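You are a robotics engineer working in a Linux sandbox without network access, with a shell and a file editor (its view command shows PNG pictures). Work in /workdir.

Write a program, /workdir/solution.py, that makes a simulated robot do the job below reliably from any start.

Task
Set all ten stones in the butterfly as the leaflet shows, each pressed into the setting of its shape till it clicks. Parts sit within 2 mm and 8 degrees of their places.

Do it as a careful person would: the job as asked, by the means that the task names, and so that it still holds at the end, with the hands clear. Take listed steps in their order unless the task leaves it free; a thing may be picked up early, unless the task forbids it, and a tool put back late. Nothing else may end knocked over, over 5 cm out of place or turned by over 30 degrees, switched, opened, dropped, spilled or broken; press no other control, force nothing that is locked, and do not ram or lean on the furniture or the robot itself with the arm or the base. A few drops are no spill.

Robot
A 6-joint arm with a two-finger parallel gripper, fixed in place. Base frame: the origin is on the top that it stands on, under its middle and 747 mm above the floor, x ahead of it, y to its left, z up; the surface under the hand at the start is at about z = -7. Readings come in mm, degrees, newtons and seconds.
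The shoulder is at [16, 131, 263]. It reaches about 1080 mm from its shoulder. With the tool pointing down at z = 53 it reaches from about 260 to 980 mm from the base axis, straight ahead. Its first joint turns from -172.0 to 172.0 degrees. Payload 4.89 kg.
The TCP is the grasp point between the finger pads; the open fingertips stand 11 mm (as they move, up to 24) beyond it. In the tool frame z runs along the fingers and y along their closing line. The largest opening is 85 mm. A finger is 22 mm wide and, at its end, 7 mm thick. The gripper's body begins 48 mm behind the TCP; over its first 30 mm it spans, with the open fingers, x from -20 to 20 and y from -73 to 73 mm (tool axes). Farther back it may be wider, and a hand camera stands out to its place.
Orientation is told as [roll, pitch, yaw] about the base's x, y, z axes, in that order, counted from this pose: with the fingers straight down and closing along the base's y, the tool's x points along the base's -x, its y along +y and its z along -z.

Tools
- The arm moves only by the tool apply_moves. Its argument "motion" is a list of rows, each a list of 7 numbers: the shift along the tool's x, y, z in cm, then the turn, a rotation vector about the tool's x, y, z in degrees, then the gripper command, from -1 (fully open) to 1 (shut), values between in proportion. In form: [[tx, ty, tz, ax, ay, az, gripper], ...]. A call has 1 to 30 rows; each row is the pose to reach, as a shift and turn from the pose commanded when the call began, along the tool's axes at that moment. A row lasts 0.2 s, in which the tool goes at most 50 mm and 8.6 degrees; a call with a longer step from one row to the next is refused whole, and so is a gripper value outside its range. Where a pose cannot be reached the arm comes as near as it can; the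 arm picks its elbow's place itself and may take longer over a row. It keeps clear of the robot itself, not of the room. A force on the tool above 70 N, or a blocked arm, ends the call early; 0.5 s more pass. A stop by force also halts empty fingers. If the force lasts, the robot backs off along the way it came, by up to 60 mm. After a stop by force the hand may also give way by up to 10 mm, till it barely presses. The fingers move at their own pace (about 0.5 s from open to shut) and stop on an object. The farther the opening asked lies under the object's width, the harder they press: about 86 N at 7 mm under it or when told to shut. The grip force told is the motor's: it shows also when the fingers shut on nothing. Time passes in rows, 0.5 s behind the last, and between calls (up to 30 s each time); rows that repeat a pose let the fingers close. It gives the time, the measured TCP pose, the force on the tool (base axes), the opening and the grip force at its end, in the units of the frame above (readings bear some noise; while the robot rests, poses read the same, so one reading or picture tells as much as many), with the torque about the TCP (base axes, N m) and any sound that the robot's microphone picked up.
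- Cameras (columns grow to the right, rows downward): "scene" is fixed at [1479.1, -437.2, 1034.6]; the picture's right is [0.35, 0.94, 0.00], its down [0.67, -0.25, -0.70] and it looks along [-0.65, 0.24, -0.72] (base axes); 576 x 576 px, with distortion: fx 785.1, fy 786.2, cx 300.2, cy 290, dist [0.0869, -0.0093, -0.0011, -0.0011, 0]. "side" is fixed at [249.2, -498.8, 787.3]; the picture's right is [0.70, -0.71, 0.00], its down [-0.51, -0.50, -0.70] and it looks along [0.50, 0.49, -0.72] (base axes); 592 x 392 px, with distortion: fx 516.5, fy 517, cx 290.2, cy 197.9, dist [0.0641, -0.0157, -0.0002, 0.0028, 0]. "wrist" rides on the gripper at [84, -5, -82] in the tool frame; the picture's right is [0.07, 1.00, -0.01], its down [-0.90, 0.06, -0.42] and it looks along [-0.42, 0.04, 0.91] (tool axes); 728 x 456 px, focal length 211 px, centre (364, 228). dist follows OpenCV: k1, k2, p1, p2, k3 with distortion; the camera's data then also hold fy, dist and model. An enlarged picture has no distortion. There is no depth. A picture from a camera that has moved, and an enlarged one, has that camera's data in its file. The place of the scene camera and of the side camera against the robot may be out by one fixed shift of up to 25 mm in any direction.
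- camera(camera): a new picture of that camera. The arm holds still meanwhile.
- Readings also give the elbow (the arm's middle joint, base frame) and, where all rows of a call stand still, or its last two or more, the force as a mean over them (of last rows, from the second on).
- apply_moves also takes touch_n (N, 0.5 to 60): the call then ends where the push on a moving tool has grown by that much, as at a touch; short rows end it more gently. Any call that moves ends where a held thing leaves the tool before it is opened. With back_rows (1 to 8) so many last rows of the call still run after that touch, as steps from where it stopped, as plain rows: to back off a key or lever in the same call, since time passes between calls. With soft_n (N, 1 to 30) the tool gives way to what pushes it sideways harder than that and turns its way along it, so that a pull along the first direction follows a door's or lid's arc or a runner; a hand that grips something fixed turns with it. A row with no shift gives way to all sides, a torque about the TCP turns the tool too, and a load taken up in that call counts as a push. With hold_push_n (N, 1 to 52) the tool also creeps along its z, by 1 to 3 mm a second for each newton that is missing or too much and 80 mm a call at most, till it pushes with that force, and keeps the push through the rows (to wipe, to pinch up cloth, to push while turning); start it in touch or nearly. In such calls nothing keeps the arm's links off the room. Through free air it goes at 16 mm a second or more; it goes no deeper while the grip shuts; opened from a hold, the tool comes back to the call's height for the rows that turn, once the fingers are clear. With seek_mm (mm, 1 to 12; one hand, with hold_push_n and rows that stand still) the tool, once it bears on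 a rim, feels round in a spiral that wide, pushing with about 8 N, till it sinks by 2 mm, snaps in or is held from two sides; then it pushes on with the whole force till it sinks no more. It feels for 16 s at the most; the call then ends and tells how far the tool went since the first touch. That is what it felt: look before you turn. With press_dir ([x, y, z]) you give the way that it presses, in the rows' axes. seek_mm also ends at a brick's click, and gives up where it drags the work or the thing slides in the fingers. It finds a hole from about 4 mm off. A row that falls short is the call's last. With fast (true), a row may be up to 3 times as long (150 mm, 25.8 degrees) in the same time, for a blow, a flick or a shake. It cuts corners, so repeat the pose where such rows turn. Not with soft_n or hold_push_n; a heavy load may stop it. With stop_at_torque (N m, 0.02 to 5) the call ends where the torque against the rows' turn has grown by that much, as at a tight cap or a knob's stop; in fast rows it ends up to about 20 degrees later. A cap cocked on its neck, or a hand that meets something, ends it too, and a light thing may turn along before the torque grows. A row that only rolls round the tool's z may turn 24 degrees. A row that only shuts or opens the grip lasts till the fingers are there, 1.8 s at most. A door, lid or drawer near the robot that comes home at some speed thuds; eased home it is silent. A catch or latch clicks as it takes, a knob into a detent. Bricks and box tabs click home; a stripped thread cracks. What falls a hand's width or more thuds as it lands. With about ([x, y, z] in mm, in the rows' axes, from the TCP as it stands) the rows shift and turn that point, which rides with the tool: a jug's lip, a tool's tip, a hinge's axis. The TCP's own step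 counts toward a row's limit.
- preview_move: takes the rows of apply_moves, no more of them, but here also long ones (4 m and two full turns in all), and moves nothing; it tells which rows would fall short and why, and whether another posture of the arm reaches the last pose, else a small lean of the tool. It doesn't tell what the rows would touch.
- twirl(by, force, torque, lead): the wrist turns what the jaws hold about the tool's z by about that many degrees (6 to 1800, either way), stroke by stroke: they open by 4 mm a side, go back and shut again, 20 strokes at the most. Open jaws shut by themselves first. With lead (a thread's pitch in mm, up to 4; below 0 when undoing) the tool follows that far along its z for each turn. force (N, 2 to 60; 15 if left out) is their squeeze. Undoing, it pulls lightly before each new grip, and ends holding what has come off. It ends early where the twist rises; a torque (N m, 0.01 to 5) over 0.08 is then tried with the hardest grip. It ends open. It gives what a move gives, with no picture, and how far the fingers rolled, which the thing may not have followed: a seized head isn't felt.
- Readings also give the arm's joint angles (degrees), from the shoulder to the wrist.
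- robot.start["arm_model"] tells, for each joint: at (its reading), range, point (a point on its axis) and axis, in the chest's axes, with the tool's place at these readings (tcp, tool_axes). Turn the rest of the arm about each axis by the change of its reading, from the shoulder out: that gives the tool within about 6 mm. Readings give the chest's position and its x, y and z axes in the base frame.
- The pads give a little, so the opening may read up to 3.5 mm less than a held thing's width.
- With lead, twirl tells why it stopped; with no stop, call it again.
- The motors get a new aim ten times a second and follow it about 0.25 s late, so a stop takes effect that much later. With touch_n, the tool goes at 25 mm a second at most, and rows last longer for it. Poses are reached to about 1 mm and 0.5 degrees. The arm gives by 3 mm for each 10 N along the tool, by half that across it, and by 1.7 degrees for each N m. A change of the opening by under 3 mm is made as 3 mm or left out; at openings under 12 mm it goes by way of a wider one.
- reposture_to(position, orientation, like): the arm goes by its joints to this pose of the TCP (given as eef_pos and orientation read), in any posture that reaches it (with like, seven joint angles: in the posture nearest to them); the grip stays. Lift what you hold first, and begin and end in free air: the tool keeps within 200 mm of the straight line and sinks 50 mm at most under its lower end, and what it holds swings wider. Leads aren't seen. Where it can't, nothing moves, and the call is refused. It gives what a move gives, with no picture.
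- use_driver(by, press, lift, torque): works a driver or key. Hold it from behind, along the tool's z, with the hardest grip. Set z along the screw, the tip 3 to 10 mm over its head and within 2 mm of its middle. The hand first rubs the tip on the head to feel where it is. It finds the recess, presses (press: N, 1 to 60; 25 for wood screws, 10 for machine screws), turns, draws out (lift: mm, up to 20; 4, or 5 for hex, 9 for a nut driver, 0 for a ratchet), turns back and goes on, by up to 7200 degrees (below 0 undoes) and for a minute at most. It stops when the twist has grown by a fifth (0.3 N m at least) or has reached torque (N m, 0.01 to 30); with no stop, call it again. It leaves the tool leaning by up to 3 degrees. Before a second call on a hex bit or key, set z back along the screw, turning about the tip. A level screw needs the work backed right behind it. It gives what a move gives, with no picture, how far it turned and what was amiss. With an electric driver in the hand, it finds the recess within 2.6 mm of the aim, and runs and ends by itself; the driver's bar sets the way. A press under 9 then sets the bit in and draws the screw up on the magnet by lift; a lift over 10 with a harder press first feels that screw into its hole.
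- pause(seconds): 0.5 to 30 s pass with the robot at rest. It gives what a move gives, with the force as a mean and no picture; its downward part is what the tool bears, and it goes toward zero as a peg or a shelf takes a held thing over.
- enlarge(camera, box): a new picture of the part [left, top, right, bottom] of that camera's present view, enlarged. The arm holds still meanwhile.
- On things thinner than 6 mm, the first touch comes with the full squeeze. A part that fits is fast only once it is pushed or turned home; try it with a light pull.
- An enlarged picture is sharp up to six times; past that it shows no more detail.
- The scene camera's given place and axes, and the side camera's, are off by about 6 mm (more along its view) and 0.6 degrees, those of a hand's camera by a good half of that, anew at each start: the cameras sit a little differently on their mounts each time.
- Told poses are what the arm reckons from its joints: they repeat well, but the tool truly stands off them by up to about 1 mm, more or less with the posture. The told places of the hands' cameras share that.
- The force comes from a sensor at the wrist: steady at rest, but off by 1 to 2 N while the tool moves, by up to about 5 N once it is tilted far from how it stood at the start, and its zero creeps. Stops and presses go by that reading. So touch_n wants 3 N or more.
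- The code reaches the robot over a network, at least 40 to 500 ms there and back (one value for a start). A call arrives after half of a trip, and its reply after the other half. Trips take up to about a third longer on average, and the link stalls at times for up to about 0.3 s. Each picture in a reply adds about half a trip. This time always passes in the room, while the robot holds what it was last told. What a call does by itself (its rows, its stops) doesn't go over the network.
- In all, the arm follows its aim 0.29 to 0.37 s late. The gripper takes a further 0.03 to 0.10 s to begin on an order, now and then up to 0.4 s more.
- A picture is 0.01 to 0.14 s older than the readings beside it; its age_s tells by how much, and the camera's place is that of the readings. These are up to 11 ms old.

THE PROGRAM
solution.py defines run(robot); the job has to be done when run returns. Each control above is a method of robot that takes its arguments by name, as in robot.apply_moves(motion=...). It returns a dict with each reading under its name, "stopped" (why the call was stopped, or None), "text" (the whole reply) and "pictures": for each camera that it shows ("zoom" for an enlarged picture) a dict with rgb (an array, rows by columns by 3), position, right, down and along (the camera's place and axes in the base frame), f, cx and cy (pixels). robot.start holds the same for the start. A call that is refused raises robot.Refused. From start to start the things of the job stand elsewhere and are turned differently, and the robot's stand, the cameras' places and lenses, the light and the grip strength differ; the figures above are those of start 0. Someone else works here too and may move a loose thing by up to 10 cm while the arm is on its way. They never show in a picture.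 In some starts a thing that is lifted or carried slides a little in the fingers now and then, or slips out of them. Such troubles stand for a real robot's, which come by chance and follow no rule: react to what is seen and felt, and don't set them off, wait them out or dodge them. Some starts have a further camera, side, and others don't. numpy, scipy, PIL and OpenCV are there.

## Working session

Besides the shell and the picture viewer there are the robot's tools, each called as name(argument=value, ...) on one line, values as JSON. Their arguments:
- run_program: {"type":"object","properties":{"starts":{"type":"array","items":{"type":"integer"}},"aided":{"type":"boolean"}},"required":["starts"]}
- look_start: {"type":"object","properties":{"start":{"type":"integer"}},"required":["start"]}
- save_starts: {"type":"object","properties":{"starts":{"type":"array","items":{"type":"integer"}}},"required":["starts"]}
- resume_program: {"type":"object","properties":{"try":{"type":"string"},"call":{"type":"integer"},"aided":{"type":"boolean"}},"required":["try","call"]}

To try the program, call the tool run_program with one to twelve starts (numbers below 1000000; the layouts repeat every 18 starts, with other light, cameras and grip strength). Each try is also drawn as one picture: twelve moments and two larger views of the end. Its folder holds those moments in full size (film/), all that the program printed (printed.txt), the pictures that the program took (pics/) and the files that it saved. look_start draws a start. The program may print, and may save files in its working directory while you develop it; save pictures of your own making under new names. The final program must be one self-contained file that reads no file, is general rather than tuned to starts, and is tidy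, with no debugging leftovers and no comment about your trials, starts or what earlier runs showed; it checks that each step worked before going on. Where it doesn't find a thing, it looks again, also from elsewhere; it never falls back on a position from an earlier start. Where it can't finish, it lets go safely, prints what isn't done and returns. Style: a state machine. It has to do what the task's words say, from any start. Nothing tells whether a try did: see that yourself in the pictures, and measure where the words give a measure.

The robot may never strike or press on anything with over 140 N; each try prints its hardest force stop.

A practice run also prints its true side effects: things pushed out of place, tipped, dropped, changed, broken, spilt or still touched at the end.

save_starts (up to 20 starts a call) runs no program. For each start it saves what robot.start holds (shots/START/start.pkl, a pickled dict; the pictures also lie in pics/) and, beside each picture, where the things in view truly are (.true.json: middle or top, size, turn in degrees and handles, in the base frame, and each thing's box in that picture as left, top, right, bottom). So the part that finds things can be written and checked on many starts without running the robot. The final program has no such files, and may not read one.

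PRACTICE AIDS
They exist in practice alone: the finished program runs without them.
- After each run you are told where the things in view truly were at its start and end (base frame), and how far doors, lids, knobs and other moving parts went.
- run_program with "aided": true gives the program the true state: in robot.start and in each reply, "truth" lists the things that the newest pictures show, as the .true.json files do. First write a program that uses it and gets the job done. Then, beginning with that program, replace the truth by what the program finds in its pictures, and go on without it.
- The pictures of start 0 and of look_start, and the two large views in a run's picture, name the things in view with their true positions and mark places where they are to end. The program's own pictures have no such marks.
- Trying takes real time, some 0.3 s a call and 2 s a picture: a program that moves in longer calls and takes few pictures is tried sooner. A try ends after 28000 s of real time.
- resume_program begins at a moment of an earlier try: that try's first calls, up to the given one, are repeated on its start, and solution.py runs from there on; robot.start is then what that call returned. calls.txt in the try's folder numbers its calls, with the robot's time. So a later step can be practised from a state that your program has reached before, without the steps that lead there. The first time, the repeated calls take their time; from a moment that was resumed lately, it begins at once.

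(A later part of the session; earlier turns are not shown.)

```bash
cd /workdir && cat src/f_job.py
```

```text
# ---------------------------------------------------------------- the job

HIGH = 350.0                # the TCP's height for looking round
CRUISE = 64.0               # over the table: a held stone passes over those that are set
EMPTY = 6.0                 # fingers that shut closer hold no stone
RELEASE = 6.0               # by which they open to let go
BARE_SPOT = (0.0, -63.0)    # on the plaque's board
SHARP = 0.2                 # edges that stand out less are not those of the stone
SUNK = 2.8                  # a stone that is less high over its home is inside the rim
TRIES = 10                  # for one stone
MOST_STATES = 400

# Where the camera looks from: ahead of the plaque's middle, to its left, and the wrist's swing.
STATIONS = ((130, -60, 90), (-180, -60, 90), (-180, 20, -90), (130, 20, -90))
MORE_STATIONS = ((0, 0, 0), (250, 60, 0), (0, -200, 0), (-250, -180, 0), (-300, 80, 0))


class Job:
    """The state machine. Each state does one step, checks it, and gives the next state."""

    def __init__(self, robot):
        self.robot, self.hand = robot, Hand(robot)
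        self.todo = [(cut, seat) for cut, seats in STEPS for seat in seats]
        self.done = []
        self.plaque = self.table = self.light = None
        self.room = np.zeros((0, 3))    # points on the things that stand round the work
        self.blobs = []                 # the loose stones
        self.stone = None               # the one to be set, where it lies
        self.held = None                # the one in the fingers, in the tool's frame
        self.tried = []                 # the grips taken on it so far
        self.setbacks = 0

    def run(self):
        state = self.find_plaque
        for _ in range(MOST_STATES):
            try:
                state = state()
            except (Trouble, self.robot.Refused) as trouble:
                print(f"Setback: {trouble}")
                self.setbacks += 1
                state = self.recover
            if state is None or self.setbacks >= TRIES:
                break
        self.withdraw()

    # ------------------------------------------------------------ getting about

    def travel(self, place, yaw, pace=45.0):
        """Goes to a pose by the lowest way that keeps the hand clear of the room."""
        hand = self.hand
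        floor = HIGH if self.table is None else self.table + CRUISE
        lowest = min(max(floor, min(hand.aim[2], place[2])), HIGH)
        begin, end = np.r_[hand.aim, hand.yaw], np.r_[place, yaw]

        def is_clear(a, b):
            count = int(np.linalg.norm(b - a) / 10) + 2
            return all(clearance(self.room, pose[:3], hand_axes(pose[3]), 35) > 14
                       for pose in np.linspace(a, b, count))

        def routes():
            for z in np.r_[np.arange(lowest, HIGH, 20), HIGH]:
                a, b = (np.r_[pose[:2], max(pose[2], z), pose[3]] for pose in (begin, end))
                yield from ([a, b], [a, np.r_[b[:3], a[3]], b], [a, np.r_[a[:3], b[3]], b])

        for route in routes():
            if all(map(is_clear, route, route[1:])):
                break
        for pose in route + [end]:
            if np.abs(pose - np.r_[hand.aim, hand.yaw]).max() > 1:
                hand.go(pose[:3], pose[3], pace=pace)

    def lift(self):
        """Goes straight up, clear of the plaque, and sets the fingers straight down."""
        hand = self.hand
        place = at_height(hand.aim, max(hand.aim[2], self.table + CRUISE))
        hand.move(place, pace=15)
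        if hand.axes[2, 2] > -0.999:
            hand.go(place, hand.yaw)

    def let_go(self):
        self.hand.grip(self.hand.width + RELEASE)
        self.held = None
        self.lift()

    def at_home(self, cut, seat):
        """A stone as it is to sit in a setting."""
        return Stone(cut, self.plaque.point(seat, GOLD_TOP + GIRDLE), spin(self.plaque.yaw),
                     self.plaque.scale)

    def cramping(self, point):
        """A cost for the hand's poses at a point, which grows as things stand closer to it."""
        tall = self.room[:, 2] > self.table + 25
        low = [self.room[~tall], self.plaque.relief()]
        low += [traced(ring) for step in self.done for ring in self.at_home(*step).rings()[:2]]
        low += [at_height(traced(blob.hull), blob.place[2] + 3) for blob in self.blobs]
        tall, low = (points[np.hypot(*(points - point)[:, :2].T) < radius]
                     for points, radius in ((self.room[tall], 400), (np.vstack(low), 110)))

        def cost(place, axes, opening):
            return (3 * np.exp(-clearance(tall, place, axes, opening) / 8)
                    + 2 * np.exp(-clearance(low, place, axes, opening) / 1.5))
        return cost

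    def look_down(self, point, span, height, aside=0.0):
        """A picture of a point from above, with the TCP at least this far over the table."""
        hand = self.hand
        yaws = sorted(wrist_yaws(point, hand.yaw, 30), key=lambda yaw: abs(yaw - hand.yaw))
        poses = [(hand.eye_over(point - spin(yaw) @ [aside, 0, 0], yaw, z), yaw)
                 for z in np.r_[np.arange(self.table + height, HIGH, 60), HIGH] for yaw in yaws]
        for place, yaw in poses:
            if (abs(yaw - easy_yaw(place)) < WRIST_SWING
                    and apart(place + hand_axes(yaw) @ hand.eye, point) < aside + 40
                    and clearance(self.room, place, hand_axes(yaw), 35) > 25):
                break
        else:
            yaw = easy_yaw(point)
            place = hand.eye_over(point, yaw, HIGH)
        self.travel(place, yaw)
        hand.settle()
        return hand.look(point, span)

    # ------------------------------------------------------------ keeping track

    def follow_plaque(self, view):
        """Updates the plaque's pose from a picture; tells whether it was found there."""
        plaque, share = fit_plaque([view], self.plaque, (3, 1.5, 1.0))
        if share < 0.7:
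            plaque, _ = spot_plaque(view, self.plaque.place, 280, 3, self.plaque.scale)
            plaque, share = fit_plaque([view], plaque, (9, 5, 2.5, 1.5, 1.0))
        found = share >= 0.7 and abs(plaque.table - self.table) < 3
        if found:
            self.plaque = plaque
        return found

    def check_plaque(self):
        """Looks at the plaque from where the hand is or, failing that, from above."""
        self.hand.settle()
        below = at_height(self.hand.place + self.hand.axes @ [35, 0, 0], self.plaque.place[2])
        if not (self.follow_plaque(self.hand.look(below, 170))
                or self.follow_plaque(self.look_down(self.plaque.place, 460, 220, 60))):
            raise Trouble("the plaque is out of sight")

    def loose_blobs(self, view, centre, reach, step, cuts=CUTS):
        """The blobs in a picture, but for the stones that are set."""
        plaque, found = self.plaque, []
        for on_plaque, height in ((False, GIRDLE), (True, GOLD_TOP + GIRDLE)):
            level = at_height(centre, self.table + height * plaque.scale)
            found += [blob for blob in find_blobs(view, level, reach, step, self.light,
                                                  plaque.scale, cuts)
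                      if (plaque.beyond(blob.place) < 0) == on_plaque and blob.merit > 0.25
                      and not any(cut is blob.cut and apart(plaque.point(seat), blob.place) < 10
                                  for cut, seat in self.done)]
        return found

    def same_blob(self, view, blob):
        """A blob as a close picture shows it, if it does."""
        return min(merged(self.loose_blobs(view, blob.place, 36, 0.25, [blob.cut])), default=None,
                   key=lambda other: apart(other.place, blob.place))

    def in_fingers(self):
        """Where the held stone is now."""
        if self.hand.width < EMPTY:
            raise Trouble("the stone has left the fingers")
        return replace(self.held, place=self.hand.place + self.hand.axes @ self.held.place,
                       axes=self.hand.axes @ self.held.axes)

    def check_held(self):
        """Looks at how the stone sits in the fingers; tells how far it has slid in them."""
        hand, stone = self.hand, self.in_fingers()
        view = hand.look(stone.place, 58)
        across = hand.axes[:, 1]
        along = unit(np.cross(stone.place - view.place, across))
        freedoms = np.array([[*along, 0, 0, 0], [*across, 0, 0, 0], ON_A_TOP[2]])
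        guesses = [stone.moved(freedoms[0] * shift) for shift in (0, -1.5, 1.5, -3, 3)]
        guesses += [replace(stone, place=hand.place + spin(twist) @ (stone.place - hand.place),
                            axes=spin(twist) @ stone.axes)
                    for twist in (-24, -12, 12, 24) if abs(twist) < stone.cut.period / 10]
        seen, sharpness = fit_stone([view], guesses, freedoms)
        if sharpness < SHARP:
            return np.inf
        self.held = held_by(seen, hand.place, hand.axes)
        return abs((seen.place - stone.place) @ along)

    def seat_poses(self, held):
        """The hand's poses that put a stone, held so, home in its setting."""
        home = self.at_home(*self.todo[0])
        yaw = home.yaw - bearing(FINGERS_DOWN @ held.axes[:, 0])
        return [(home.place - hand_axes(yaw) @ held.place, yaw)
                for yaw in wrist_yaws(home.place, yaw, home.cut.period)]

    def seat_cost(self, cramping, place, yaw, from_yaw):
        """At a setting, the hand wants room, and its camera the plaque in view."""
        eye = place + hand_axes(yaw) @ self.hand.eye
        opening = self.todo[0][0].width * self.plaque.scale + RELEASE
        return (cramping(place, hand_axes(yaw), opening) + abs(yaw - from_yaw) / 3000
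                + apart(eye, self.plaque.place) / 1500)

    # ------------------------------------------------------------ states: getting to know the bench

    def find_plaque(self):
        hand = self.hand
        hand.go(within_reach(at_height(hand.aim, HIGH), 10))
        hints = [spot_plaque(View(self.robot.camera(camera=name)["pictures"][name]),
                             10 * UP, 1050, 6) for name in self.robot.start["pictures"]]
        places = [plaque.place for plaque, _ in sorted(hints, key=lambda hint: -hint[1])]
        places += [PIVOT + spin(easy_yaw(hand.place) + swing) @ [550, 0, 10]
                   for swing in (0, -35, 35, -70)]
        for place in places:
            for _ in range(2):
                yaw = easy_yaw(place)
                self.travel(hand.eye_over(place - spin(yaw) @ [50, 0, 0], yaw, HIGH), yaw)
                hand.settle()
                view = hand.look(place, 460)
                plaque, match = spot_plaque(view, place, 330, 3)
                plaque, share = fit_plaque([view], plaque, (10, 6, 3, 1.5))
                if match > 0.45 and share > 0.8 and apart(plaque.place, place) < 70:
                    self.plaque, self.light = plaque, light_colour(view, plaque)
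                    return self.calibrate
                if match < 0.45:
                    break
                place = at_height(plaque.place, place[2])
        raise Trouble("the plaque is not to be seen")

    def calibrate(self):
        """Finds the kit's size and the camera's mount, from views all round the plaque."""
        hand, plaque, views = self.hand, self.plaque, []
        easy = easy_yaw(plaque.place)
        hand.opening = SHUT
        for ahead, z, swing in ((60, 300, 0), (-100, 260, 0), (0, 220, -110), (0, 120, -110),
                                (0, 120, 0), (0, 120, 110), (0, 220, 110)):
            hand.go(at_height(plaque.place + spin(easy) @ [ahead, 0, 0], z), easy + swing)
            hand.settle()
            views.append(hand.look(plaque.place, 250))
            plaque, share = fit_plaque(views, plaque, (10, 5, 2.5, 1.5), calibrate=True)
            if fit_plaque(views[-1:], plaque, (1.5,))[1] < 0.6:
                raise Trouble("the plaque is not where it was")
        self.plaque, share = fit_plaque(views, plaque, (5, 2.5, 1.2, 1.0), calibrate=True)
        if share < 0.75:
            raise Trouble("the views of the plaque disagree")
        hand.mount = views[0].mount
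        return self.feel_height

    def feel_height(self):
        """Touches the plaque, to tie the heights that the camera sees to the fingertips."""
        hand, plaque = self.hand, self.plaque
        yaw = min(wrist_yaws(plaque.place, plaque.yaw - 90, 30),
                  key=lambda yaw: abs(wrap(yaw - plaque.yaw + 90)))
        spot = plaque.point(BARE_SPOT, BOARD_TOP) + finger_length(SHUT) * UP
        hand.go(hand.aim, yaw)
        hand.go(spot + 55 * UP)
        if hand.move(spot - 30 * UP, pace=2.0, touch=4):
            raise Trouble("the fingers met nothing")
        hand.go(hand.aim + 3 * UP)
        hand.move(hand.aim - 6 * UP, pace=0.4, touch=4)
        hand.settle()
        board = hand.place[2] - finger_length(SHUT)
        hand.go(hand.aim + 40 * UP)
        hand.settle()
        seen, share = fit_plaque([hand.look(plaque.place, 200)], plaque, (3, 1.5, 1.0))
        if share < 0.7 or apart(seen.place, plaque.place) > 4:
            raise Trouble("the plaque is not where it was")
        rise = board - seen.point(BARE_SPOT, BOARD_TOP)[2]
        hand.mount = hand.mount + np.r_[rise * (hand.axes @ hand.eye_axes)[2], 0, 0, 0]
        self.plaque = replace(seen, place=seen.place + rise * UP)
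        self.table = self.plaque.table
        return self.survey

    def survey(self):
        """Maps the loose stones and the things that stand round them."""
        hand, middle = self.hand, self.plaque.place
        frame = spin(bearing(middle - PIVOT))
        sightings, room = [], []
        for number, (ahead, left, swing) in enumerate(STATIONS + MORE_STATIONS, 1):
            spot = middle + frame @ [ahead, left, 0]
            yaw = easy_yaw(spot) + swing
            centre, views = hand.eye_over(spot, yaw, HIGH, spare=50), []
            for offset in [(0, 0), *polygon(4, 40, 40)]:
                self.travel(centre + frame @ at_height(offset, 0), yaw)
                hand.settle()
                views.append(hand.look(at_height(hand.place + hand.axes @ hand.eye, 0), 560))
            room.append(raised_points(views, self.table))
            tall = room[-1][room[-1][:, 2] > self.table + 25]
            tall = tall[self.plaque.beyond(tall) > 10]
            for view in views:
                covered = KDTree(view.project(tall))
                sightings += [blob for blob in self.loose_blobs(view, view.place, 400, 1.0)
                              if len(covered.query_ball_point(view.project(blob.place), 6)) < 3]
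            self.blobs = [blob for blob in merged(sightings) if blob.merit > 1]
            wanted = Counter(cut for cut, _ in self.todo)
            if number >= len(STATIONS) and not wanted - Counter(b.cut for b in self.blobs):
                break
        points = np.vstack(room)
        other = self.plaque.beyond(points) > 12
        for blob in self.blobs:
            other &= ((KDTree(blob.hull).query(points[:, :2])[0] > 14)
                      | (points[:, 2] > self.table + 25))
        self.room = thinned(points[other])
        return self.locate

    # ------------------------------------------------------------ states: setting one stone

    def locate(self):
        """Looks closely at a stone of the cut that comes next, one on the plaque first."""
        hand, plaque, cut = self.hand, self.plaque, self.todo[0][0]
        blob = min((blob for blob in self.blobs if blob.cut is cut), default=None,
                   key=lambda blob: plaque.beyond(blob.place) > 0)
        if blob is None:
            raise Trouble(f"no {cut.name} stone is to be seen")
        self.blobs.remove(blob)
        hand.opening = SHUT
        view = self.look_down(blob.place, 75, 110, aside=35)
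        blob = self.same_blob(view, blob)
        if blob is None:
            raise Trouble(f"the {cut.name} stone is not where it was")
        guess = upright_match(blob, plaque.scale)
        guesses = [guess.moved(ON_A_TOP[2] * twist) for twist in (0, -1.5, 1.5)]
        self.stone, sharpness = fit_stone([view], guesses, ON_A_TOP)
        if sharpness > 2 * SHARP and plaque.beyond(blob.place) > 5:
            return self.grasp
        return partial(self.study, view, blob)

    def study(self, view, blob):
        """Finds out from more views how a stone lies that may be tipped or raised."""
        hand, plaque, sightings = self.hand, self.plaque, [(view, blob)]
        for offset in ((45, 45), (45, -45), (-60, 0)):
            spot = blob.place + spin(hand.yaw) @ at_height(offset, 0)
            place = hand.eye_over(spot, hand.yaw, hand.aim[2])
            while clearance(self.room, place, hand.axes, 35) < 25 and place[2] < HIGH:
                place = hand.eye_over(spot, hand.yaw, place[2] + 40)
            self.travel(place, min(wrist_yaws(place, hand.yaw, 10), key=lambda yaw: abs(yaw - hand.yaw)))
            hand.settle()
            view = hand.look(blob.place, 85)
            sightings.append((view, self.same_blob(view, blob)))
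        outlined = [sighting for sighting in sightings if sighting[1] is not None]
        guesses = [self.stone]
        if len(outlined) > 1:
            guesses += silhouette_matches(*zip(*outlined), plaque.scale)
        floor = self.table + BOARD_TOP * plaque.scale * (plaque.beyond(blob.place) < -12)
        stone, sharpness = fit_stone([view for view, _ in sightings], guesses, ANYHOW, floor=floor)
        if sharpness < SHARP * (1 - self.setbacks / TRIES):
            raise Trouble(f"it is not clear how the {stone.cut.name} stone lies")
        self.stone = stone if stone.tilt > 3.5 else replace(stone, axes=spin(stone.yaw))
        for step in self.todo:
            home = self.at_home(*step)
            if (home.cut is stone.cut and apart(home.place, stone.place) < 2 and stone.tilt < 8
                    and stone.place[2] - home.place[2] < SUNK):
                self.todo.sort(key=lambda other: other is not step)
                return self.press_top
        return self.grasp

    def choose_grip(self):
        """The grip that holds best, has room here and at the setting, and has not failed."""
        hand, stone = self.hand, self.stone
        here, there = self.cramping(stone.place), self.cramping(self.at_home(*self.todo[0]).place)
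        best = (np.inf, None)
        for grip in sorted(grips(stone), key=lambda grip: grip.cost):
            if grip.cost > best[0]:
                break
            cost = (grip.cost + here(grip.place, grip.axes, grip.width + grip.play)
                    + abs(grip.yaw - hand.yaw) / 5000
                    + sum(0.7 for other in self.tried
                          if apart(other.place, grip.place) < 5 and abs(other.yaw - grip.yaw) < 12))
            if grip.plain:
                cost += min([1.0] + [self.seat_cost(there, *pose, grip.yaw) for pose in
                                     self.seat_poses(held_by(stone, grip.place, grip.axes))])
            if cost < best[0]:
                best = (cost, grip)
        return best[1]

    def grasp(self):
        hand, stone, grip = self.hand, self.stone, self.choose_grip()
        self.tried.append(grip)
        place, hand.opening = grip.place, grip.width + grip.play
        self.travel(place + 35 * UP, grip.yaw)
        for height in (18, 0):
            hand.move(place + height * UP, grip.yaw, grip.lean, pace=4, touch=5)
            hand.settle()
            if np.linalg.norm(hand.place - place - height * UP) > 2.5:
                raise Trouble("the fingers do not get down to the stone")
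            seen, sharpness = fit_stone([hand.look(stone.place, 58)], [stone], ON_A_TOP)
            if sharpness < SHARP * (1 - self.setbacks / TRIES) or apart(seen.place, stone.place) > 3:
                raise Trouble(f"the {stone.cut.name} stone is not where it was")
            place = grip.place + seen.place - stone.place
        if abs(hand.place[2] - place[2]) > 0.5:
            hand.go(place + UP)
            hand.move(place, touch=5)
        hand.grip(SHUT)
        self.held = held_by(seen, hand.place, hand.axes)
        if hand.width < EMPTY:
            raise Trouble("the fingers missed the stone")
        if grip.plain and abs(hand.width - grip.width) < 1.5 and self.check_held() < 3:
            return self.carry
        return self.put_down

    def carry(self):
        """Takes the stone to above its setting."""
        hand, before = self.hand, self.plaque
        poses = self.seat_poses(self.held)
        if not poses:
            return self.put_down
        there = self.cramping(poses[0][0])
        place, yaw = min(poses, key=lambda pose: self.seat_cost(there, *pose, hand.yaw))
        self.travel(at_height(place, self.table + CRUISE), yaw, pace=20)
        self.check_plaque()
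        moved = apart(before.place, self.plaque.place) + abs(wrap(before.yaw - self.plaque.yaw))
        return self.carry if moved > 4 or apart(hand.place, place) > 4 else self.align

    def align(self):
        """Brings the stone just over the rim of its setting."""
        hand = self.hand
        hover = (RIM_TOP - GOLD_TOP + 2.5) * UP
        for _ in range(4):
            if self.check_held() > 1:
                return self.put_down
            place, yaw = min(self.seat_poses(self.held), key=lambda pose: abs(pose[1] - hand.yaw),
                             default=(hand.place, np.inf))
            if apart(place, hand.place) > 10 or abs(yaw - hand.yaw) > 15:
                return self.carry
            if (apart(place, hand.place) < 0.55 and hand.place[2] < place[2] + 10
                    and abs(yaw - hand.yaw) < 1.5 + 100 / self.held.cut.period):
                break
            hand.go(place + hover + UP * (hand.aim[2] < place[2] + hover[2] + 0.5), yaw,
                    pace=4, touch=5)
            self.check_plaque()
        return self.press

    def press(self):
        """Lowers the stone into its setting, presses as hard as the grip allows, and lets go."""
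        hand, clicks, home = self.hand, self.hand.clicks, self.at_home(*self.todo[0])

        def is_inside():
            return self.in_fingers().place[2] - home.place[2] < SUNK

        hand.push(5)
        if hand.clicks == clicks and not is_inside():
            hand.push(20, seek_mm=3)
        for force in (13, 22):
            if hand.clicks == clicks and is_inside():
                hand.push(force)
        hand.push(1)
        if hand.clicks == clicks and not is_inside():
            raise Trouble("the stone stays on the rim")
        self.let_go()
        return self.tick_off if hand.clicks > clicks else self.press_top

    def press_top(self):
        """Presses with shut fingers on a stone that sits in its setting, till it clicks."""
        hand, clicks, home = self.hand, self.hand.clicks, self.at_home(*self.todo[0])
        top = home.rings()[0].mean(0) + finger_length(SHUT) * UP
        there = self.cramping(top)
        yaw = min(wrist_yaws(top, hand.yaw, 30),
                  key=lambda yaw: there(top, hand_axes(yaw), SHUT) + abs(yaw - hand.yaw) / 300)
        self.travel(at_height(top, self.table + CRUISE), yaw)
        hand.grip(SHUT)
        self.check_plaque()
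        if apart(self.at_home(*self.todo[0]).place, home.place) > 2 or apart(hand.place, top) > 2:
            return self.press_top
        hand.move(top + 4 * UP, pace=3, touch=5)
        hand.push(5)
        if not -2 < hand.place[2] - top[2] < SUNK + 0.7:
            raise Trouble("the stone is not in its setting")
        for force in (22, 32, 42, 52):
            if hand.clicks == clicks:
                hand.push(force)
        hand.push(1)
        if hand.clicks == clicks:
            hand.move(hand.aim - 24 * UP, pace=0.9, touch=59)
            hand.push(1)
        if hand.clicks == clicks and hand.place[2] - top[2] > 0.6 + 0.2 * self.setbacks:
            raise Trouble("the stone did not click home")
        self.lift()
        return self.tick_off

    def tick_off(self):
        self.done.append(self.todo.pop(0))
        self.setbacks, self.tried = 0, []
        return self.locate if self.todo else self.inspect

    def inspect(self):
        """Checks from above that each setting holds its stone."""
        unseen = self.done
        for height, aside in ((130, 40), (200, 110), (300, 0)):
            view = self.look_down(self.plaque.place, 300, height, aside)
            self.follow_plaque(view)
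            middle = self.plaque.point((0, 0), GOLD_TOP + GIRDLE)
            blobs = find_blobs(view, middle, 125, 0.5, self.light, self.plaque.scale)
            unseen = [(cut, seat) for cut, seat in unseen
                      if not any(blob.cut is cut and apart(blob.place, self.plaque.point(seat)) < 6
                                 for blob in blobs)]
            if not unseen:
                return None
        self.todo, self.done = unseen, [step for step in self.done if step not in unseen]
        raise Trouble("a setting looks empty")

    # ------------------------------------------------------------ states: when things go wrong

    def put_down(self):
        """Stands the held stone on a bare spot of the board, turning it towards upright."""
        hand, held = self.hand, self.held
        lean = righting_lean(held.axes[:, 2])[0]
        lean *= abs(lean) > 10
        spot = self.plaque.point(BARE_SPOT, BOARD_TOP)
        tips = [(x, 0, finger_length(hand.width)) for x in (-11, 11)]
        depth = -(np.vstack([held.corners(), tips]) @ hand_axes(0, lean)[2]).min()
        there, wanted = self.cramping(spot), easy_yaw(spot) - 80 if lean > 25 else hand.yaw

        def place_at(yaw):
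            return at_height(spot - hand_axes(yaw, lean) @ held.place, spot[2] + depth)

        yaw = min(wrist_yaws(spot, wanted, 15), key=lambda yaw: abs(yaw - wanted) / 100 + there(
            place_at(yaw) + 4 * UP, hand_axes(yaw, lean), hand.width + RELEASE))
        place = place_at(yaw)
        self.travel(at_height(place, self.table + CRUISE), yaw, pace=20)
        self.check_plaque()
        if apart(self.plaque.point(BARE_SPOT), spot) > 4 or apart(hand.place, place) > 4:
            return self.put_down
        hand.go(hand.aim, yaw, lean)
        hand.move(place + 4 * UP, pace=4, touch=4) and hand.move(place - 6 * UP, pace=1, touch=4)
        stone = self.in_fingers()
        self.let_go()
        self.blobs.insert(0, Blob(stone.cut, stone.place, stone.rings()[1, :, :2], 1.0))
        self.setbacks += 0.5
        return self.locate

    def recover(self):
        """Gets the hand clear, and goes on from what it finds."""
        if self.table is None:
            return self.find_plaque
        self.lift()
        self.check_plaque()
        if self.held is not None and self.hand.width > EMPTY:
            return self.put_down
        self.held = None
        return self.survey

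    def withdraw(self):
        """Sets down what is still held, takes the hand clear, and tells what is left undone."""
        hand = self.hand
        if self.held is not None and hand.width > EMPTY:
            hand.move(at_height(hand.aim, self.table), pace=4, touch=4)
            hand.grip(hand.width + RELEASE)
        hand.move(at_height(hand.aim, max(hand.aim[2], 200)))
        for cut, seat in self.todo:
            print(f"Not done: the {cut.name} stone at {seat} on the plaque.")


def run(robot):
    Job(robot).run()
```

```bash
cd /workdir && cat src/c_stone.py src/e_take.py src/d_room.py; cat dev/hook.py dev/rep.py dev/ed.py
```

```text
# ---------------------------------------------------------------- seeing the stones

@dataclass(frozen=True, eq=False)
class Stone:
    cut: Cut
    place: np.ndarray       # the middle of its girdle
    axes: np.ndarray
    scale: float

    @property
    def yaw(self):
        return bearing(self.axes[:, 0])

    @property
    def tilt(self):
        return np.degrees(np.arccos(np.clip(self.axes[2, 2], -1, 1)))

    def point(self, xy, height=GIRDLE):
        """Where nominal points of the stone are."""
        return self.place + self.scale * at_height(xy, height - GIRDLE) @ self.axes.T

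    def rings(self):
        """The corners of its top facet, its girdle and its foot."""
        outline = self.cut.outline
        return np.array([self.point((outline + outline.mean(0)) / 2, STONE_TOP),
                         self.point(outline), self.point(outline, FOOT)])

    def corners(self):
        """Those of its rings and of its underside."""
        return np.vstack([*self.rings(), self.point(0.9 * self.cut.outline, 0)])

    def moved(self, change):
        return replace(self, place=self.place + change[:3], axes=turn(change[3:]) @ self.axes)


@dataclass(frozen=True, eq=False)
class Blob:
    """A patch with the colour and about the size of a stone."""
    cut: Cut
    place: np.ndarray
    hull: np.ndarray
    merit: float


def tints(image):
    return np.log((image[..., [0, 2]] + 12) / (image[..., [1]] + 12))


def light_colour(view, plaque):
    """The colour of the light, as the plaque's grey board shows it."""
    spots = [(x, y) for x in (-102, 102) for y in range(-70, 71, 5)]
    grey = np.nanmedian(sample(view.rgb, view.project(plaque.point([spots], BOARD_TOP)))[0], axis=0)
    return grey / grey[1]


def area_and_middle(corners):
    moments = cv2.moments(np.asarray(corners, np.float32))
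    return moments["m00"], np.array([moments["m10"], moments["m01"]]) / max(moments["m00"], 1e-9)


def find_blobs(view, centre, reach, step, light, scale, cuts=CUTS):
    """The blobs in the level square round centre.

    A blob keeps its size as the tolerance for its colour grows; the longer, the more merit.
    """
    image, points = view.from_above(centre, reach, step)
    tint = tints(np.nan_to_num(image / light))
    blobs = []
    for cut in cuts:
        likeness = tint @ unit(np.array(cut.tint)) - 0.7 * np.abs(
            tint @ unit(np.array([-cut.tint[1], cut.tint[0]])))
        nominal = area_and_middle(cut.outline * scale)[0]
        stacks = []
        for level in np.arange(0.8, 0.02, -0.04):
            for contour in cv2.findContours((likeness > level).astype(np.uint8), cv2.RETR_EXTERNAL,
                                            cv2.CHAIN_APPROX_SIMPLE)[0]:
                filled = cv2.contourArea(contour) * step ** 2
                if not 0.4 * nominal < filled < 1.9 * nominal:
                    continue
                corners = cv2.convexHull(contour)[:, 0]
                hull = points[corners[:, 1], corners[:, 0], :2]
                area, middle = area_and_middle(hull)
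                length = np.linalg.norm(hull[:, None] - hull, axis=-1).max()
                if filled < 0.6 * area or length > 1.5 * scale * np.ptp(cut.outline):
                    continue
                stack = next((s for s in stacks if apart(s[-1][0], middle) < 6), [])
                if not stack:
                    stacks.append(stack)
                stack.append((middle, hull, corners))
        for stack in stacks:
            middle, hull, corners = stack[len(stack) * 2 // 3]
            inside = cv2.fillConvexPoly(np.zeros(likeness.shape, np.uint8), corners, 1) > 0
            purest = likeness[inside] >= np.median(likeness[inside])
            colour = np.median(tint[inside][purest], axis=0)
            richness = np.linalg.norm(colour) / np.linalg.norm(cut.tint)
            colour = colour / np.clip(richness, 1, 1 + 0.3 * view.detail(centre))
            stray = np.linalg.norm(colour - cut.tint) / np.linalg.norm(cut.tint)
            if len(stack) > 1 and stray < 0.65:
                blobs.append(Blob(cut, np.r_[middle, centre[2]], hull,
                                  min(len(stack), 6) / 6 * (1 - stray)))
    return blobs


def merged(blobs):
    """One blob for each place where there are any, of the cut with the most merit there."""
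    totals = [sum(other.merit for other in blobs
                  if other.cut is blob.cut and apart(other.place, blob.place) < 7) for blob in blobs]
    kept = []
    for total, blob in sorted(zip(totals, blobs), key=lambda pair: -pair[0] - pair[1].merit):
        if all(apart(blob.place, other.place) > 13 for other in kept):
            kept.append(replace(blob, merit=total))
    return kept


def upright_match(blob, scale):
    """The upright stone whose outline covers a blob best."""
    middle = area_and_middle(blob.cut.outline * scale)[1]
    hull = (blob.hull - blob.place[:2]).astype(np.float32)
    yaws = np.arange(0, blob.cut.period, 2.0)
    shared = np.array([cv2.intersectConvexConvex(
        hull, ((blob.cut.outline * scale - middle) @ spin(yaw)[:2, :2].T).astype(np.float32))[0]
        for yaw in yaws])
    axes = spin(yaws[shared.argmax()])
    return Stone(blob.cut, blob.place - axes @ at_height(middle, 0), axes, scale)


def edge_steps(view, image, gap, stone, aside=0.0):
    """By how much the colour changes across a stone's edges, or a few gaps aside from them,
    and how much of each edge is in view."""
    rings = stone.rings()
    onward, eye = np.roll(rings, -1, axis=1), unit(view.place - rings)
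    flanks = (unit(np.cross(onward[1:] - rings[1:], rings[:2] - rings[1:])) * eye[1:]).sum(-1)
    top = eye[:1] @ stone.axes[:, 2]
    facing = np.clip(4 * np.vstack([top, flanks, -top]) - 1, 0, 1)
    shown = np.vstack([np.maximum(facing[:3], facing[1:]) * [[2], [1], [1]],
                       np.clip(-20 * flanks * np.roll(flanks, 1, axis=1), 0, 1)])
    corners = view.project(rings)
    starts = np.vstack([corners, corners[:2]]).reshape(-1, 1, 2)
    sides = np.vstack([np.roll(corners, -1, axis=1), corners[1:]]).reshape(-1, 1, 2) - starts
    across = gap * unit(sides[..., ::-1] * [1, -1])
    pixels = starts + sides * np.linspace(0.1, 0.9, 12)[:, None] + aside * across
    steps = np.nan_to_num(sample(image, pixels + across) - sample(image, pixels - across))
    return (np.linalg.norm(steps.reshape(-1, 3, 4, 3).mean(2), axis=-1),
            shown.ravel() * np.linalg.norm(sides, axis=-1).ravel())


def fit_stone(views, guesses, freedoms, blurs=(0.5, 0.25, 0.12), floor=-np.inf):
    """The stone that fits the pictures' edges best, going on from these guesses, and how
    much its edges stand out from their surroundings: 0 for not at all, 1 at the most.

    Each row of freedoms is a shift and a turn that the stone may make, in any amount.
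    A fit counts the less the deeper it lies under the floor.
    """
    def contrast(stone):
        edges = [edge_steps(*picture, stone) for picture in pictures]
        return sum(np.sqrt(steps).mean(1) @ lengths / (lengths.sum() + 1e-9)
                   for steps, lengths in edges)

    def judged(stone):
        total = length = 1e-9
        for picture in pictures:
            (on, lengths), (left, _), (right, _) = (edge_steps(*picture, stone, aside)
                                                    for aside in (0, -4, 4))
            beside = (left + right) / 2
            total += ((on - beside) / (on + beside + 0.02)).mean(1) @ lengths
            length += lengths.sum()
        sunk = max(floor - 1.5 - stone.corners()[:, 2].min(), 0)
        return total - 0.1 * (1 + sunk) * length, stone, total / length

    for softness in blurs:
        gaps = [max(softness * view.detail(guesses[0].place), 0.9) for view in views]
        pictures = [(view, blur(np.log(view.rgb + 20), gap), gap) for view, gap in zip(views, gaps)]
        fits = []
        for guess in guesses:
            amounts, _ = climb(lambda x: contrast(guess.moved(x @ freedoms)),
                               np.zeros(len(freedoms)), np.full(len(freedoms), softness))
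            fits.append(judged(guess.moved(amounts @ freedoms)))
        fits.sort(key=lambda fit: -fit[0])
        guesses = [fit[1] for fit in fits[:max(3, len(fits) * 2 // 3)]]
    return fits[0][1:]


ANYHOW = np.diag([1, 1, 1, 5, 5, 5.0])
ON_A_TOP = ANYHOW[[0, 1, 5]]


def silhouette_matches(views, blobs, scale, count=16):
    """The poses of a stone, lying anyhow, that best give its blobs in several views."""
    cut, directions = blobs[0].cut, polygon(24, 1, 1)
    eyes = np.array([view.place for view in views])
    rays = unit(np.array([blob.place for blob in blobs]) - eyes)
    square = np.eye(3) - rays[:, :, None] * rays[:, None, :]
    middle = np.linalg.solve(square.sum(0), np.einsum("vij,vj->i", square, eyes))
    corners = Stone(cut, np.zeros(3), np.eye(3), scale).rings().reshape(-1, 3)

    def misfit(points):
        shadows = [eye + (points - eye) * (blob.place[2] - eye[2]) / (points - eye)[..., 2:]
                   for eye, blob in zip(eyes, blobs)]
        return np.concatenate([(shadow[..., :2] @ directions.T).max(-2)
                               - (blob.hull @ directions.T).max(0)
                               for shadow, blob in zip(shadows, blobs)], axis=-1)

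    slopes = misfit(middle + np.eye(3)[:, None]) - misfit(middle[None])
    attitudes = Rotation.from_euler("ZYZ", [
        (heading, tilt, twist) for tilt in range(0, 181, 15)
        for heading in np.arange(0, 360, 15 / max(np.sin(np.radians(tilt)), 0.01))
        for twist in np.arange(0, cut.period, min(15, cut.period / 2))], degrees=True).as_matrix()
    places = middle - attitudes @ corners.mean(0)
    errors = misfit(places[:, None] + corners @ attitudes.transpose(0, 2, 1))
    shifts = errors @ np.linalg.pinv(slopes)
    matches = []
    for k in np.argsort((errors - shifts @ slopes).std(1)):
        if len(matches) < count and all(attitudes[k, :, 2] @ other.axes[:, 2] < 0.9
                                        for other in matches):
            matches.append(Stone(cut, places[k] - shifts[k], attitudes[k], scale))
    return matches


# ---------------------------------------------------------------- ways to take a stone

GRIP_HEIGHT = 5.2           # of the fingertips on a stone: under its girdle, over a setting's rim
LEANS = (-25.0, 58.0)       # how far the hand can lean with its fingertips on a top


@dataclass(frozen=True, eq=False)
class Grip:
    place: np.ndarray
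    yaw: float
    lean: float
    width: float            # of the stone between the fingers
    play: float             # by which they open wider than that
    plain: bool             # the stone can be set with this grip
    cost: float             # grows as the grip holds worse

    @property
    def axes(self):
        return hand_axes(self.yaw, self.lean)


def held_by(stone, place, axes):
    """A stone in the frame of a tool that has this pose."""
    return replace(stone, place=(stone.place - place) @ axes, axes=axes.T @ stone.axes)


def righting_lean(crown):
    """The lean that best rights a stone whose crown points so in the tool's frame, and the
    tilt that is left."""
    leans = np.linspace(*LEANS, 40)
    rise = np.sin(np.radians(leans)) * crown[0] - np.cos(np.radians(leans)) * crown[2]
    return leans[rise.argmax()], np.degrees(np.arccos(min(rise.max(), 1)))


def grips(stone):
    """All ways in which the fingers can close on a stone, however it lies."""
    corners, crown = stone.rings().reshape(-1, 3), stone.axes[:, 2]
    sweep = np.arange(0, 180, 7.5)
    closings = (bearing(crown) + sweep if 30 < stone.tilt < 160
                else stone.yaw + np.unique(np.r_[sweep, stone.cut.sides % 180].round()))
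    lean = LEANS[0] if stone.tilt > 110 else 0.0
    tips = stone.corners()[:, 2].min() + GRIP_HEIGHT * stone.scale - 0.1 * lean
    for closing in closings:
        across, along = spin(closing).T[:2]
        spans = corners @ across
        pads = [softmax(side * spans / 0.15) @ corners for side in (1, -1)]
        width, middle = np.ptp(spans), at_height(np.mean(pads, axis=0), tips)
        skew = abs((pads[0] - pads[1]) @ along) / width
        excess = min(width - stone.cut.width * stone.scale, 1)
        plain = stone.tilt < 4 and skew < 0.06 and excess < 1
        for yaw in wrist_yaws(middle, closing - 90, 180):
            axes = hand_axes(yaw, lean)
            cost = (4 * skew + 0.2 * excess + 0.6 * (not plain)
                    + righting_lean(crown @ axes)[1] / 25)
            if lean:
                cost += np.ptp(corners @ along) / 5
            for shift, play in product((0, -3.5, 3.5, -7, 7), (9, 4.5)):
                yield Grip(middle + axes @ [shift, 0, -finger_length(width)], yaw, lean, width,
                           play, plain, cost + (shift / 12) ** 2 + (9 - play) / 20)


# ---------------------------------------------------------------- seeing what stands in the way

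def texture(view):
    """The picture's fine pattern, whatever its exposure."""
    light = np.log(view.rgb + 25)
    return blur(light, 0.9) - blur(light, 3.0)


def level_map(view, z):
    """The homography from a level plane to the picture."""
    lens = np.array([[view.focal[0], 0, view.middle[0]], [0, view.focal[1], view.middle[1]],
                     [0, 0, 1]])
    return lens @ view.axes.T @ np.column_stack([[1, 0, 0], [0, 1, 0], z * UP - view.place])


def raised_points(views, table):
    """Points that stand over the table, by stereo between the first view and the others."""
    first, size = views[0], tuple(views[0].size.tolist())
    patterns = [texture(view) for view in views]
    nearness, drop = np.arange(0.01, 3.2, 0.03), first.place[2] - table
    costs = []
    for z in first.place[2] - drop / nearness:
        to_plane = np.linalg.inv(level_map(first, z))
        misfit = sum(cv2.absdiff(patterns[0], cv2.warpPerspective(
            pattern, level_map(view, z) @ to_plane, size,
            flags=cv2.INTER_LINEAR | cv2.WARP_INVERSE_MAP))
            for view, pattern in zip(views[1:], patterns[1:]))
        costs.append(cv2.blur(misfit, (9, 9))[1::3, 1::3].sum(-1) / (len(views) - 1))
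    costs = np.array(costs)
    best, least = costs[1:-1].argmin(0) + 1, costs[1:-1].min(0)
    rival = np.where(np.abs(np.arange(len(costs))[:, None, None] - best) > 3, costs, np.inf).min(0)
    rows, columns = np.nonzero((least < 0.75 * rival) & (rival - least > 0.015))
    best = best[rows, columns]
    before, at, after = (costs[best + k, rows, columns] for k in (-1, 0, 1))
    between = np.clip((before - after) / (2 * (np.maximum(before, after) - at) + 1e-9), -1, 1)
    rays = np.column_stack([(np.column_stack([columns, rows]) * 3 + 1 - first.middle) / first.focal,
                            np.ones(len(rows))]) @ first.axes.T
    points = first.place - rays * (drop / (nearness[best] + 0.03 * between) / rays[:, 2])[:, None]
    points = points[points[:, 2] > table + 10]
    return points[KDTree(points).query_ball_point(points, 12.0, return_length=True) >= 8]


def thinned(points, cell=5.0):
    """The highest point in each cell of a level grid."""
    points = points[np.argsort(-points[:, 2])]
    return points[np.unique(np.round(points[:, :2] / cell), axis=0, return_index=True)[1]]




# ---- dev hooks
import pickle as _pk, time as _tm
_LOG = open('dev.txt', 'w'); _PICS = []; _NOW = ['']
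def _p(*a): print(*a, file=_LOG, flush=True)
def _r(x, n=1): return np.round(np.asarray(x, float), n).tolist()
class _Rec:
    def __init__(s, robot): s._r = robot; s.start = robot.start; s.Refused = robot.Refused; s.truth = robot.start.get('truth'); s.n = 0
    def __getattr__(s, name):
        f = getattr(s._r, name)
        def call(**kw):
            s.n += 1; r = f(**kw)
            if r.get('truth'): s.truth = r['truth']
            if name == 'apply_moves':
                extra = [l for l in r['text'].split('\n') if not l.startswith(('elbow', 'chest', 'joint', 'clock', 'eef', 'orient', 'wrist_f', 'mean f', 'ft_t', 'gripper_'))]
                if extra or 'hold_push_n' in kw: _p('    #%d' % s.n, {k: v for k, v in kw.items() if k != 'motion'}, r['eef_pos'], r['wrist_force'], r['gripper_width'], ' | '.join(extra)[:200])
            return r
        return call
def _wrap(cls, name, after):
    f = getattr(cls, name) if cls else globals()[name]
    def g(*a, **k):
        r = f(*a, **k); after(r, *a, **k); return r
    g.__name__ = name
    if cls: setattr(cls, name, g)
    else: globals()[name] = g
def _true(name, place):
    T = [t for t in _J.robot.truth or [] if name in t['name']]
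    if not T: return ''
    t = min(T, key=lambda t: apart(t['centre'], place)); return 'TRUE %s %s tilt %s' % (t['centre'], t['yaw'], t['tilt'])
def _state(name):
    f = getattr(Job, name)
    def g(self, *a):
        _NOW[0] = name
        _p('%s #%d t=%.0f real=%.0f' % (name.upper(), self.robot.n, self.hand.reading['clock'], _tm.time() - _T0), self.todo[0][0].name if self.todo else '', _r(self.hand.place), _r(self.hand.yaw), self.hand.width)
        try: return f(self, *a)
        except Exception as e: _p('  !!', name, repr(e)); raise
    g.__name__ = name; setattr(Job, name, g)
for _n in 'find_plaque calibrate feel_height survey locate grasp carry align press release put_down recover press_top study inspect'.split():
    if hasattr(Job, _n): _state(_n)
_wrap(None, 'fit_stone', lambda r, v, g, *a, **k: (_p('  fit #%d' % _J.robot.n, _r(r[0].place), 'yaw %.1f tilt %.1f sharp %.2f' % (r[0].yaw, r[0].tilt, r[1]), 'd', _r((r[0].place - g[0].place) @ _J.hand.axes), _r(wrap(r[0].yaw - g[0].yaw)), _true(r[0].cut.name, r[0].place)), _PICS.append(('fit', _J.robot.n, _NOW[0], r[0].cut.name, r[0].place, r[0].axes, r[0].scale, g[0].place, g[0].axes))))
_wrap(None, 'fit_plaque', lambda r, v, p, *a, **k: _NOW[0] == 'calibrate' and len(v) < 7 and r[1] > .8 or _p('  plaque #%d' % _J.robot.n, _r(r[0].place), 'yaw %.1f S %.3f share %.2f' % (r[0].yaw, r[0].scale, r[1]), _true('plaque', p.place)))
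_wrap(Job, 'choose_grip', lambda r, j: _p('  choose', _r(r.place), 'yaw %.0f lean %.0f width %.1f play %.1f plain %d cost %.2f' % (r.yaw, r.lean, r.width, r.play, r.plain, r.cost)))
_wrap(Job, 'survey', lambda r, j: _p('  blobs', [(b.cut.name, _r(b.place[:2], 0), _r(b.merit)) for b in j.blobs], len(j.room)))
_wrap(Job, 'feel_height', lambda r, j: _p('  table %.2f' % j.table, 'mount', _r(j.hand.mount, 2)))
_wrap(Hand, 'look', lambda r, h, *a: _PICS.append(('look', _J.robot.n, _NOW[0], h.place, h.axes, h.width, h.mount, _J.robot.truth)))
_wrap(Hand, 'grip', lambda r, h, o: _J.table is None or _p('  grip', _r(o), h.width, 'clear %.0f' % clearance(_J.room, h.place, h.axes, 30), 'swing %.0f' % h.reading['joint angles'][-1]))
def run(robot):
    global _J, _T0
    _T0 = _tm.time(); _J = Job(_Rec(robot))
    try: _J.run()
    finally:
        _p('END real=%.0f' % (_tm.time() - _T0)); pl = _J.plaque
        _pk.dump(dict(pics=_PICS, room=_J.room, table=_J.table, light=_J.light, plaque=pl and (pl.place, pl.yaw, pl.scale)), open('dev.pkl', 'wb'))
import sys,glob,re,collections
for f in sorted(glob.glob('/workdir/runs/%s_start*/dev.txt'%sys.argv[1])):
    L=open(f).read().splitlines(); C=collections.Counter(l.split()[0] for l in L if l[0]!=' ')
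    print(f.split('/')[3],L[-1],{k.lower():v for k,v in C.items() if k in('SURVEY','STUDY','PUT_DOWN','PRESS_TOP','PRESS','CALIBRATE')},'snap@',' '.join((re.search(r"_n': (\d+)",l) or [0,'?'])[1] for l in L if 'snap' in l),'seeks',sum('seek' in l for l in L),'minclear',min([int(m) for l in L for m in re.findall(r'clear (-?\d+)',l)]+[99]))
    n=''
    for l in L:
        n=(re.search(r'#\d+',l) or [n])[0]
        if '!!' in l: print('   ',n,l[:110])
import glob
def _f(k): return glob.glob('/workdir/src/*%s.py'%k)[0] if '/' not in k else '/workdir/'+k
def sub(k,a,b):
    s=open(_f(k)).read(); assert s.count(a)>=1,(k,a); open(_f(k),'w').write(s.replace(a,b,1))
def cut(k,a,b,new):
    s=open(_f(k)).read(); i=s.index(a); j=s.index(b,i); open(_f(k),'w').write(s[:i]+new+s[j:])
```

```bash
cd /workdir && cat src/b_plaque.py; cat dev/x_stage.py; ls runs | tail -12; ls runs/$(ls runs | tail -1)
```

```text
# ---------------------------------------------------------------- seeing the plaque

@dataclass(frozen=True, eq=False)
class Plaque:
    place: np.ndarray       # its middle, level with the gold
    yaw: float
    scale: float = 1.0

    def point(self, xy, height=GOLD_TOP):
        """Where nominal points of the plaque are."""
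        return self.place + self.scale * at_height(xy, height - GOLD_TOP) @ spin(self.yaw).T

    def beyond(self, points):
        """How far points lie outside the plaque's edge; negative inside."""
        local = (at_height(points, 0) - self.place) @ spin(self.yaw)
        return (np.abs(local[..., :2]) - self.scale * PLAQUE_HALF).max(-1)

    @property
    def table(self):
        return self.place[2] - self.scale * GOLD_TOP

    def relief(self):
        """Points on its board and on the rims of its settings."""
        board = np.dstack(np.meshgrid(*(np.linspace(-half, half, 50) for half in PLAQUE_HALF)))
        rims = [traced(cut.outline + 2 * unit(cut.outline) + seat)
                for cut, seats in STEPS for seat in seats]
        return np.vstack([self.point(board.reshape(-1, 2), BOARD_TOP),
                          self.point(np.vstack(rims), RIM_TOP - 2)])


def wing_edges():
    """Points along the edges of the four wings, and their outward normals."""
    points, normals = [], []
    for knots in WINGS:
        run = np.r_[0, np.cumsum(np.linalg.norm(np.diff(knots, axis=0), axis=1))]
        curve, where = CubicSpline(run, knots), np.arange(0, run[-1], 2.0)
        for side in ([1, 1], [-1, 1]):
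            points.append(curve(where) * side)
            normals.append(unit(curve(where, 1))[:, ::-1] * [-1, 1] * side)
    return np.vstack(points), np.vstack(normals)


WING_POINTS, WING_NORMALS = wing_edges()


def spot_plaque(view, centre, reach, step, scale=1.0):
    """The best match to a bright butterfly on a dark board round centre, and its correlation."""
    image, points = view.from_above(centre, reach, step)
    seen = np.isfinite(image[..., 0]).astype(np.float32)
    light = np.nan_to_num(np.log((image[..., 0] + 20) / 120))
    board = [PLAQUE_HALF * [(1, 1), (-1, 1), (-1, -1), (1, -1)] * scale]
    gold = [mirrored((WINGS[0] + WINGS[1] + [(0, -31)])[::-1]) * scale,
            (polygon(12, 13, 13) + (0, 32)) * scale]
    best = (Plaque(centre, 0.0, scale), -1.0)
    for yaw in range(0, 360, 6):
        window = stencil([board[0] * 1.06], yaw, 160, step)
        pattern = window - stencil(board, yaw, 160, step) + stencil(gold, yaw, 160, step)
        count = np.maximum(slide(seen, window), 1)
        bright, mean = slide(seen, pattern) / count, slide(light, window) / count
        spread = np.maximum(slide(light ** 2, window) / count - mean ** 2, 0.01)
        score = (slide(light, pattern) / count - mean * bright) / np.sqrt(
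            spread * np.maximum(bright * (1 - bright), 0.1))
        score *= np.minimum(count / (0.8 * window.sum()), 1)
        peak = np.unravel_index(score.argmax(), score.shape)
        if score[peak] > best[1]:
            best = (Plaque(points[peak], float(yaw), scale), float(score[peak]))
    return best


def trace_wings(view, plaque, reach):
    """Seeks the step from gold to dark within reach of each point of the wings' edges.

    Gives the indices of those found, their pixels, the normals scaled so as to turn pixels
    into mm, and how many were in view.
    """
    pixels = view.project(plaque.point(WING_POINTS))
    along = view.project(plaque.point(WING_POINTS + WING_NORMALS[:, ::-1] * [1, -1])) - pixels
    across = unit(along[:, ::-1] * [1, -1])
    gain = ((view.project(plaque.point(WING_POINTS + WING_NORMALS)) - pixels) * across).sum(1)
    across, gain = across * np.sign(gain)[:, None], np.maximum(np.abs(gain), 1e-3)
    half = max(3.0, reach * view.detail(plaque.place))
    offsets = np.arange(-half, half + 0.01, 0.5)
    profile = sample(blur(view.rgb[..., 0], 0.7),
                     pixels[:, None] + across[:, None] * offsets[:, None])
    inside = np.isfinite(profile).all(1) & ~view.hidden(plaque.point(WING_POINTS))
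    profile = np.nan_to_num(profile)
    fall = -ndimage.gaussian_filter1d(profile, 1.5, order=1, mode="nearest")
    broad = -ndimage.gaussian_filter1d(np.log(profile + 20), 5, order=1, mode="nearest")
    near = np.abs(np.arange(len(offsets)) - broad.argmax(1)[:, None]) < 5
    peak = np.clip((fall * near).argmax(1), 1, len(offsets) - 2)
    before, top, after = (fall[np.arange(len(peak)), peak + k] for k in (-1, 0, 1))
    offset = offsets[peak] + 0.25 * np.clip(
        (after - before) / np.maximum(2 * top - before - after, 1e-6), -1, 1)
    found = np.flatnonzero(inside & (top > 1.5) & (broad.max(1) > 0.015)
                           & (peak > 1) & (peak < len(offsets) - 2))
    return (found, (pixels + across * offset[:, None])[found], (across / gain[:, None])[found],
            int(inside.sum()))


def wing_errors(views, traces, plaque):
    points = plaque.point(WING_POINTS)
    return np.concatenate([((view.project(points[found]) - pixels) * normals).sum(1)
                           for view, (found, pixels, normals, _) in zip(views, traces)])


def fit_plaque(views, plaque, reaches=(6, 3, 1.2, 0.8), calibrate=False):
    """Fits the wings' edges; to calibrate, also the kit's size and the views' camera mount.

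    Gives the plaque, and the share of the edges in view that fit closely.
    """
    doubts = np.array([20, 20, 3, 10] + [0.1, 2, 2, 0.3, 0.3, 0.3] * calibrate)
    level = views[0].told_axes[:2]

    def moved(x):
        if calibrate:
            for view in views:
                view.remount(np.r_[x[5:7] @ level, x[7:]])
        return Plaque(plaque.place + x[:3], plaque.yaw + x[3], plaque.scale + sum(x[4:5]))

    def misfit(x, traces, slack):
        errors = wing_errors(views, traces, moved(x))
        return np.r_[np.sign(errors) * slack * np.sqrt(np.log1p((errors / slack) ** 2)),
                     0.3 * x / doubts]

    x = np.zeros(len(doubts))
    for reach in reaches:
        traces = [trace_wings(view, moved(x), reach) for view in views]
        x = least_squares(misfit, x, args=(traces, reach / 5), x_scale=doubts, max_nfev=30).x
    close = (np.abs(wing_errors(views, traces, moved(x))) < reaches[-1] / 2).sum()
    return moved(x), close / max(sum(trace[3] for trace in traces), 60)



# ---- staging: tip stones over, then photograph them
def _stage(self):
    hand = self.hand; rng = np.random.default_rng(int(abs(hand.place[0]) * 10))
    state = self.find_plaque
    while state != self.locate:
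        try: state = state()
        except Trouble: state = self.find_plaque
    self.todo = self.todo[::-1]; spots = [(-60, 30), (60, 30), (-45, -40), (45, -40), (0, 20)]; places = []
    for k in range(10):
        try:
            self.locate(); self.grasp()
        except Trouble:
            hand.go(at_height(hand.aim, self.table + CRUISE)); self.todo.pop(0); continue
        self.todo.pop(0); self.blobs.pop(0)
        p = self.plaque.point(spots[k // 2]) if k % 2 else self.plaque.place + spin(bearing(self.plaque.place - PIVOT)) @ [-70 + 22 * k, -170 - 25 * (k % 4), 0]
        yaw = easy_yaw(p) - 100 + rng.uniform(-15, 15)
        self.travel(at_height(p, self.table + 130), yaw)
        lean = (0, rng.uniform(60, 80), 0)
        hand.move(hand.aim, yaw, lean)
        hand.move(at_height(p, self.table + rng.uniform(55, 75)), yaw, lean, touch=10)
        hand.grip(hand.width + 10); self.held = None
        hand.move(at_height(p, self.table + 130), yaw, lean); hand.move(hand.aim, yaw)
    _NOW[0] = 'x'
    self.todo = []; self.survey()
    self.look_down(self.plaque.place, 460, 350)
    T = [t for t in self.robot.camera(camera='scene')['truth'] if 'stone' in t['name']]
    T += [t for t in self.robot.camera(camera='wrist')['truth'] if 'stone' in t['name'] and all(apart(t['centre'], u['centre']) > 3 for u in T)]
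    hand.opening = SHUT
    for t in T:
        _p('STAGED', t['name'], t['centre'], t['yaw'], t['tilt'], self.robot.n)
        _NOW[0] = 'study %s %s %s' % (t['name'].split()[0], t['centre'], t['tilt'])
        c = np.array(t['centre']); self.look_down(c, 75, 110, aside=35)
        for off in ((45, 45), (45, -45), (-60, 0)):
            self.travel(hand.eye_over(c + spin(hand.yaw) @ [*off, 0], hand.yaw, hand.aim[2]), hand.yaw); hand.settle(); hand.look(c, 75)
Job.run = _stage
020_start7
020_start8
020_start9
021_start1
021_start13
021_start7
021_start8
022_start11
022_start5
022_start6
022_start9
023_start11
calls.txt
dev.pkl
dev.txt
film
film.png
pics
printed.txt
solution.py
```

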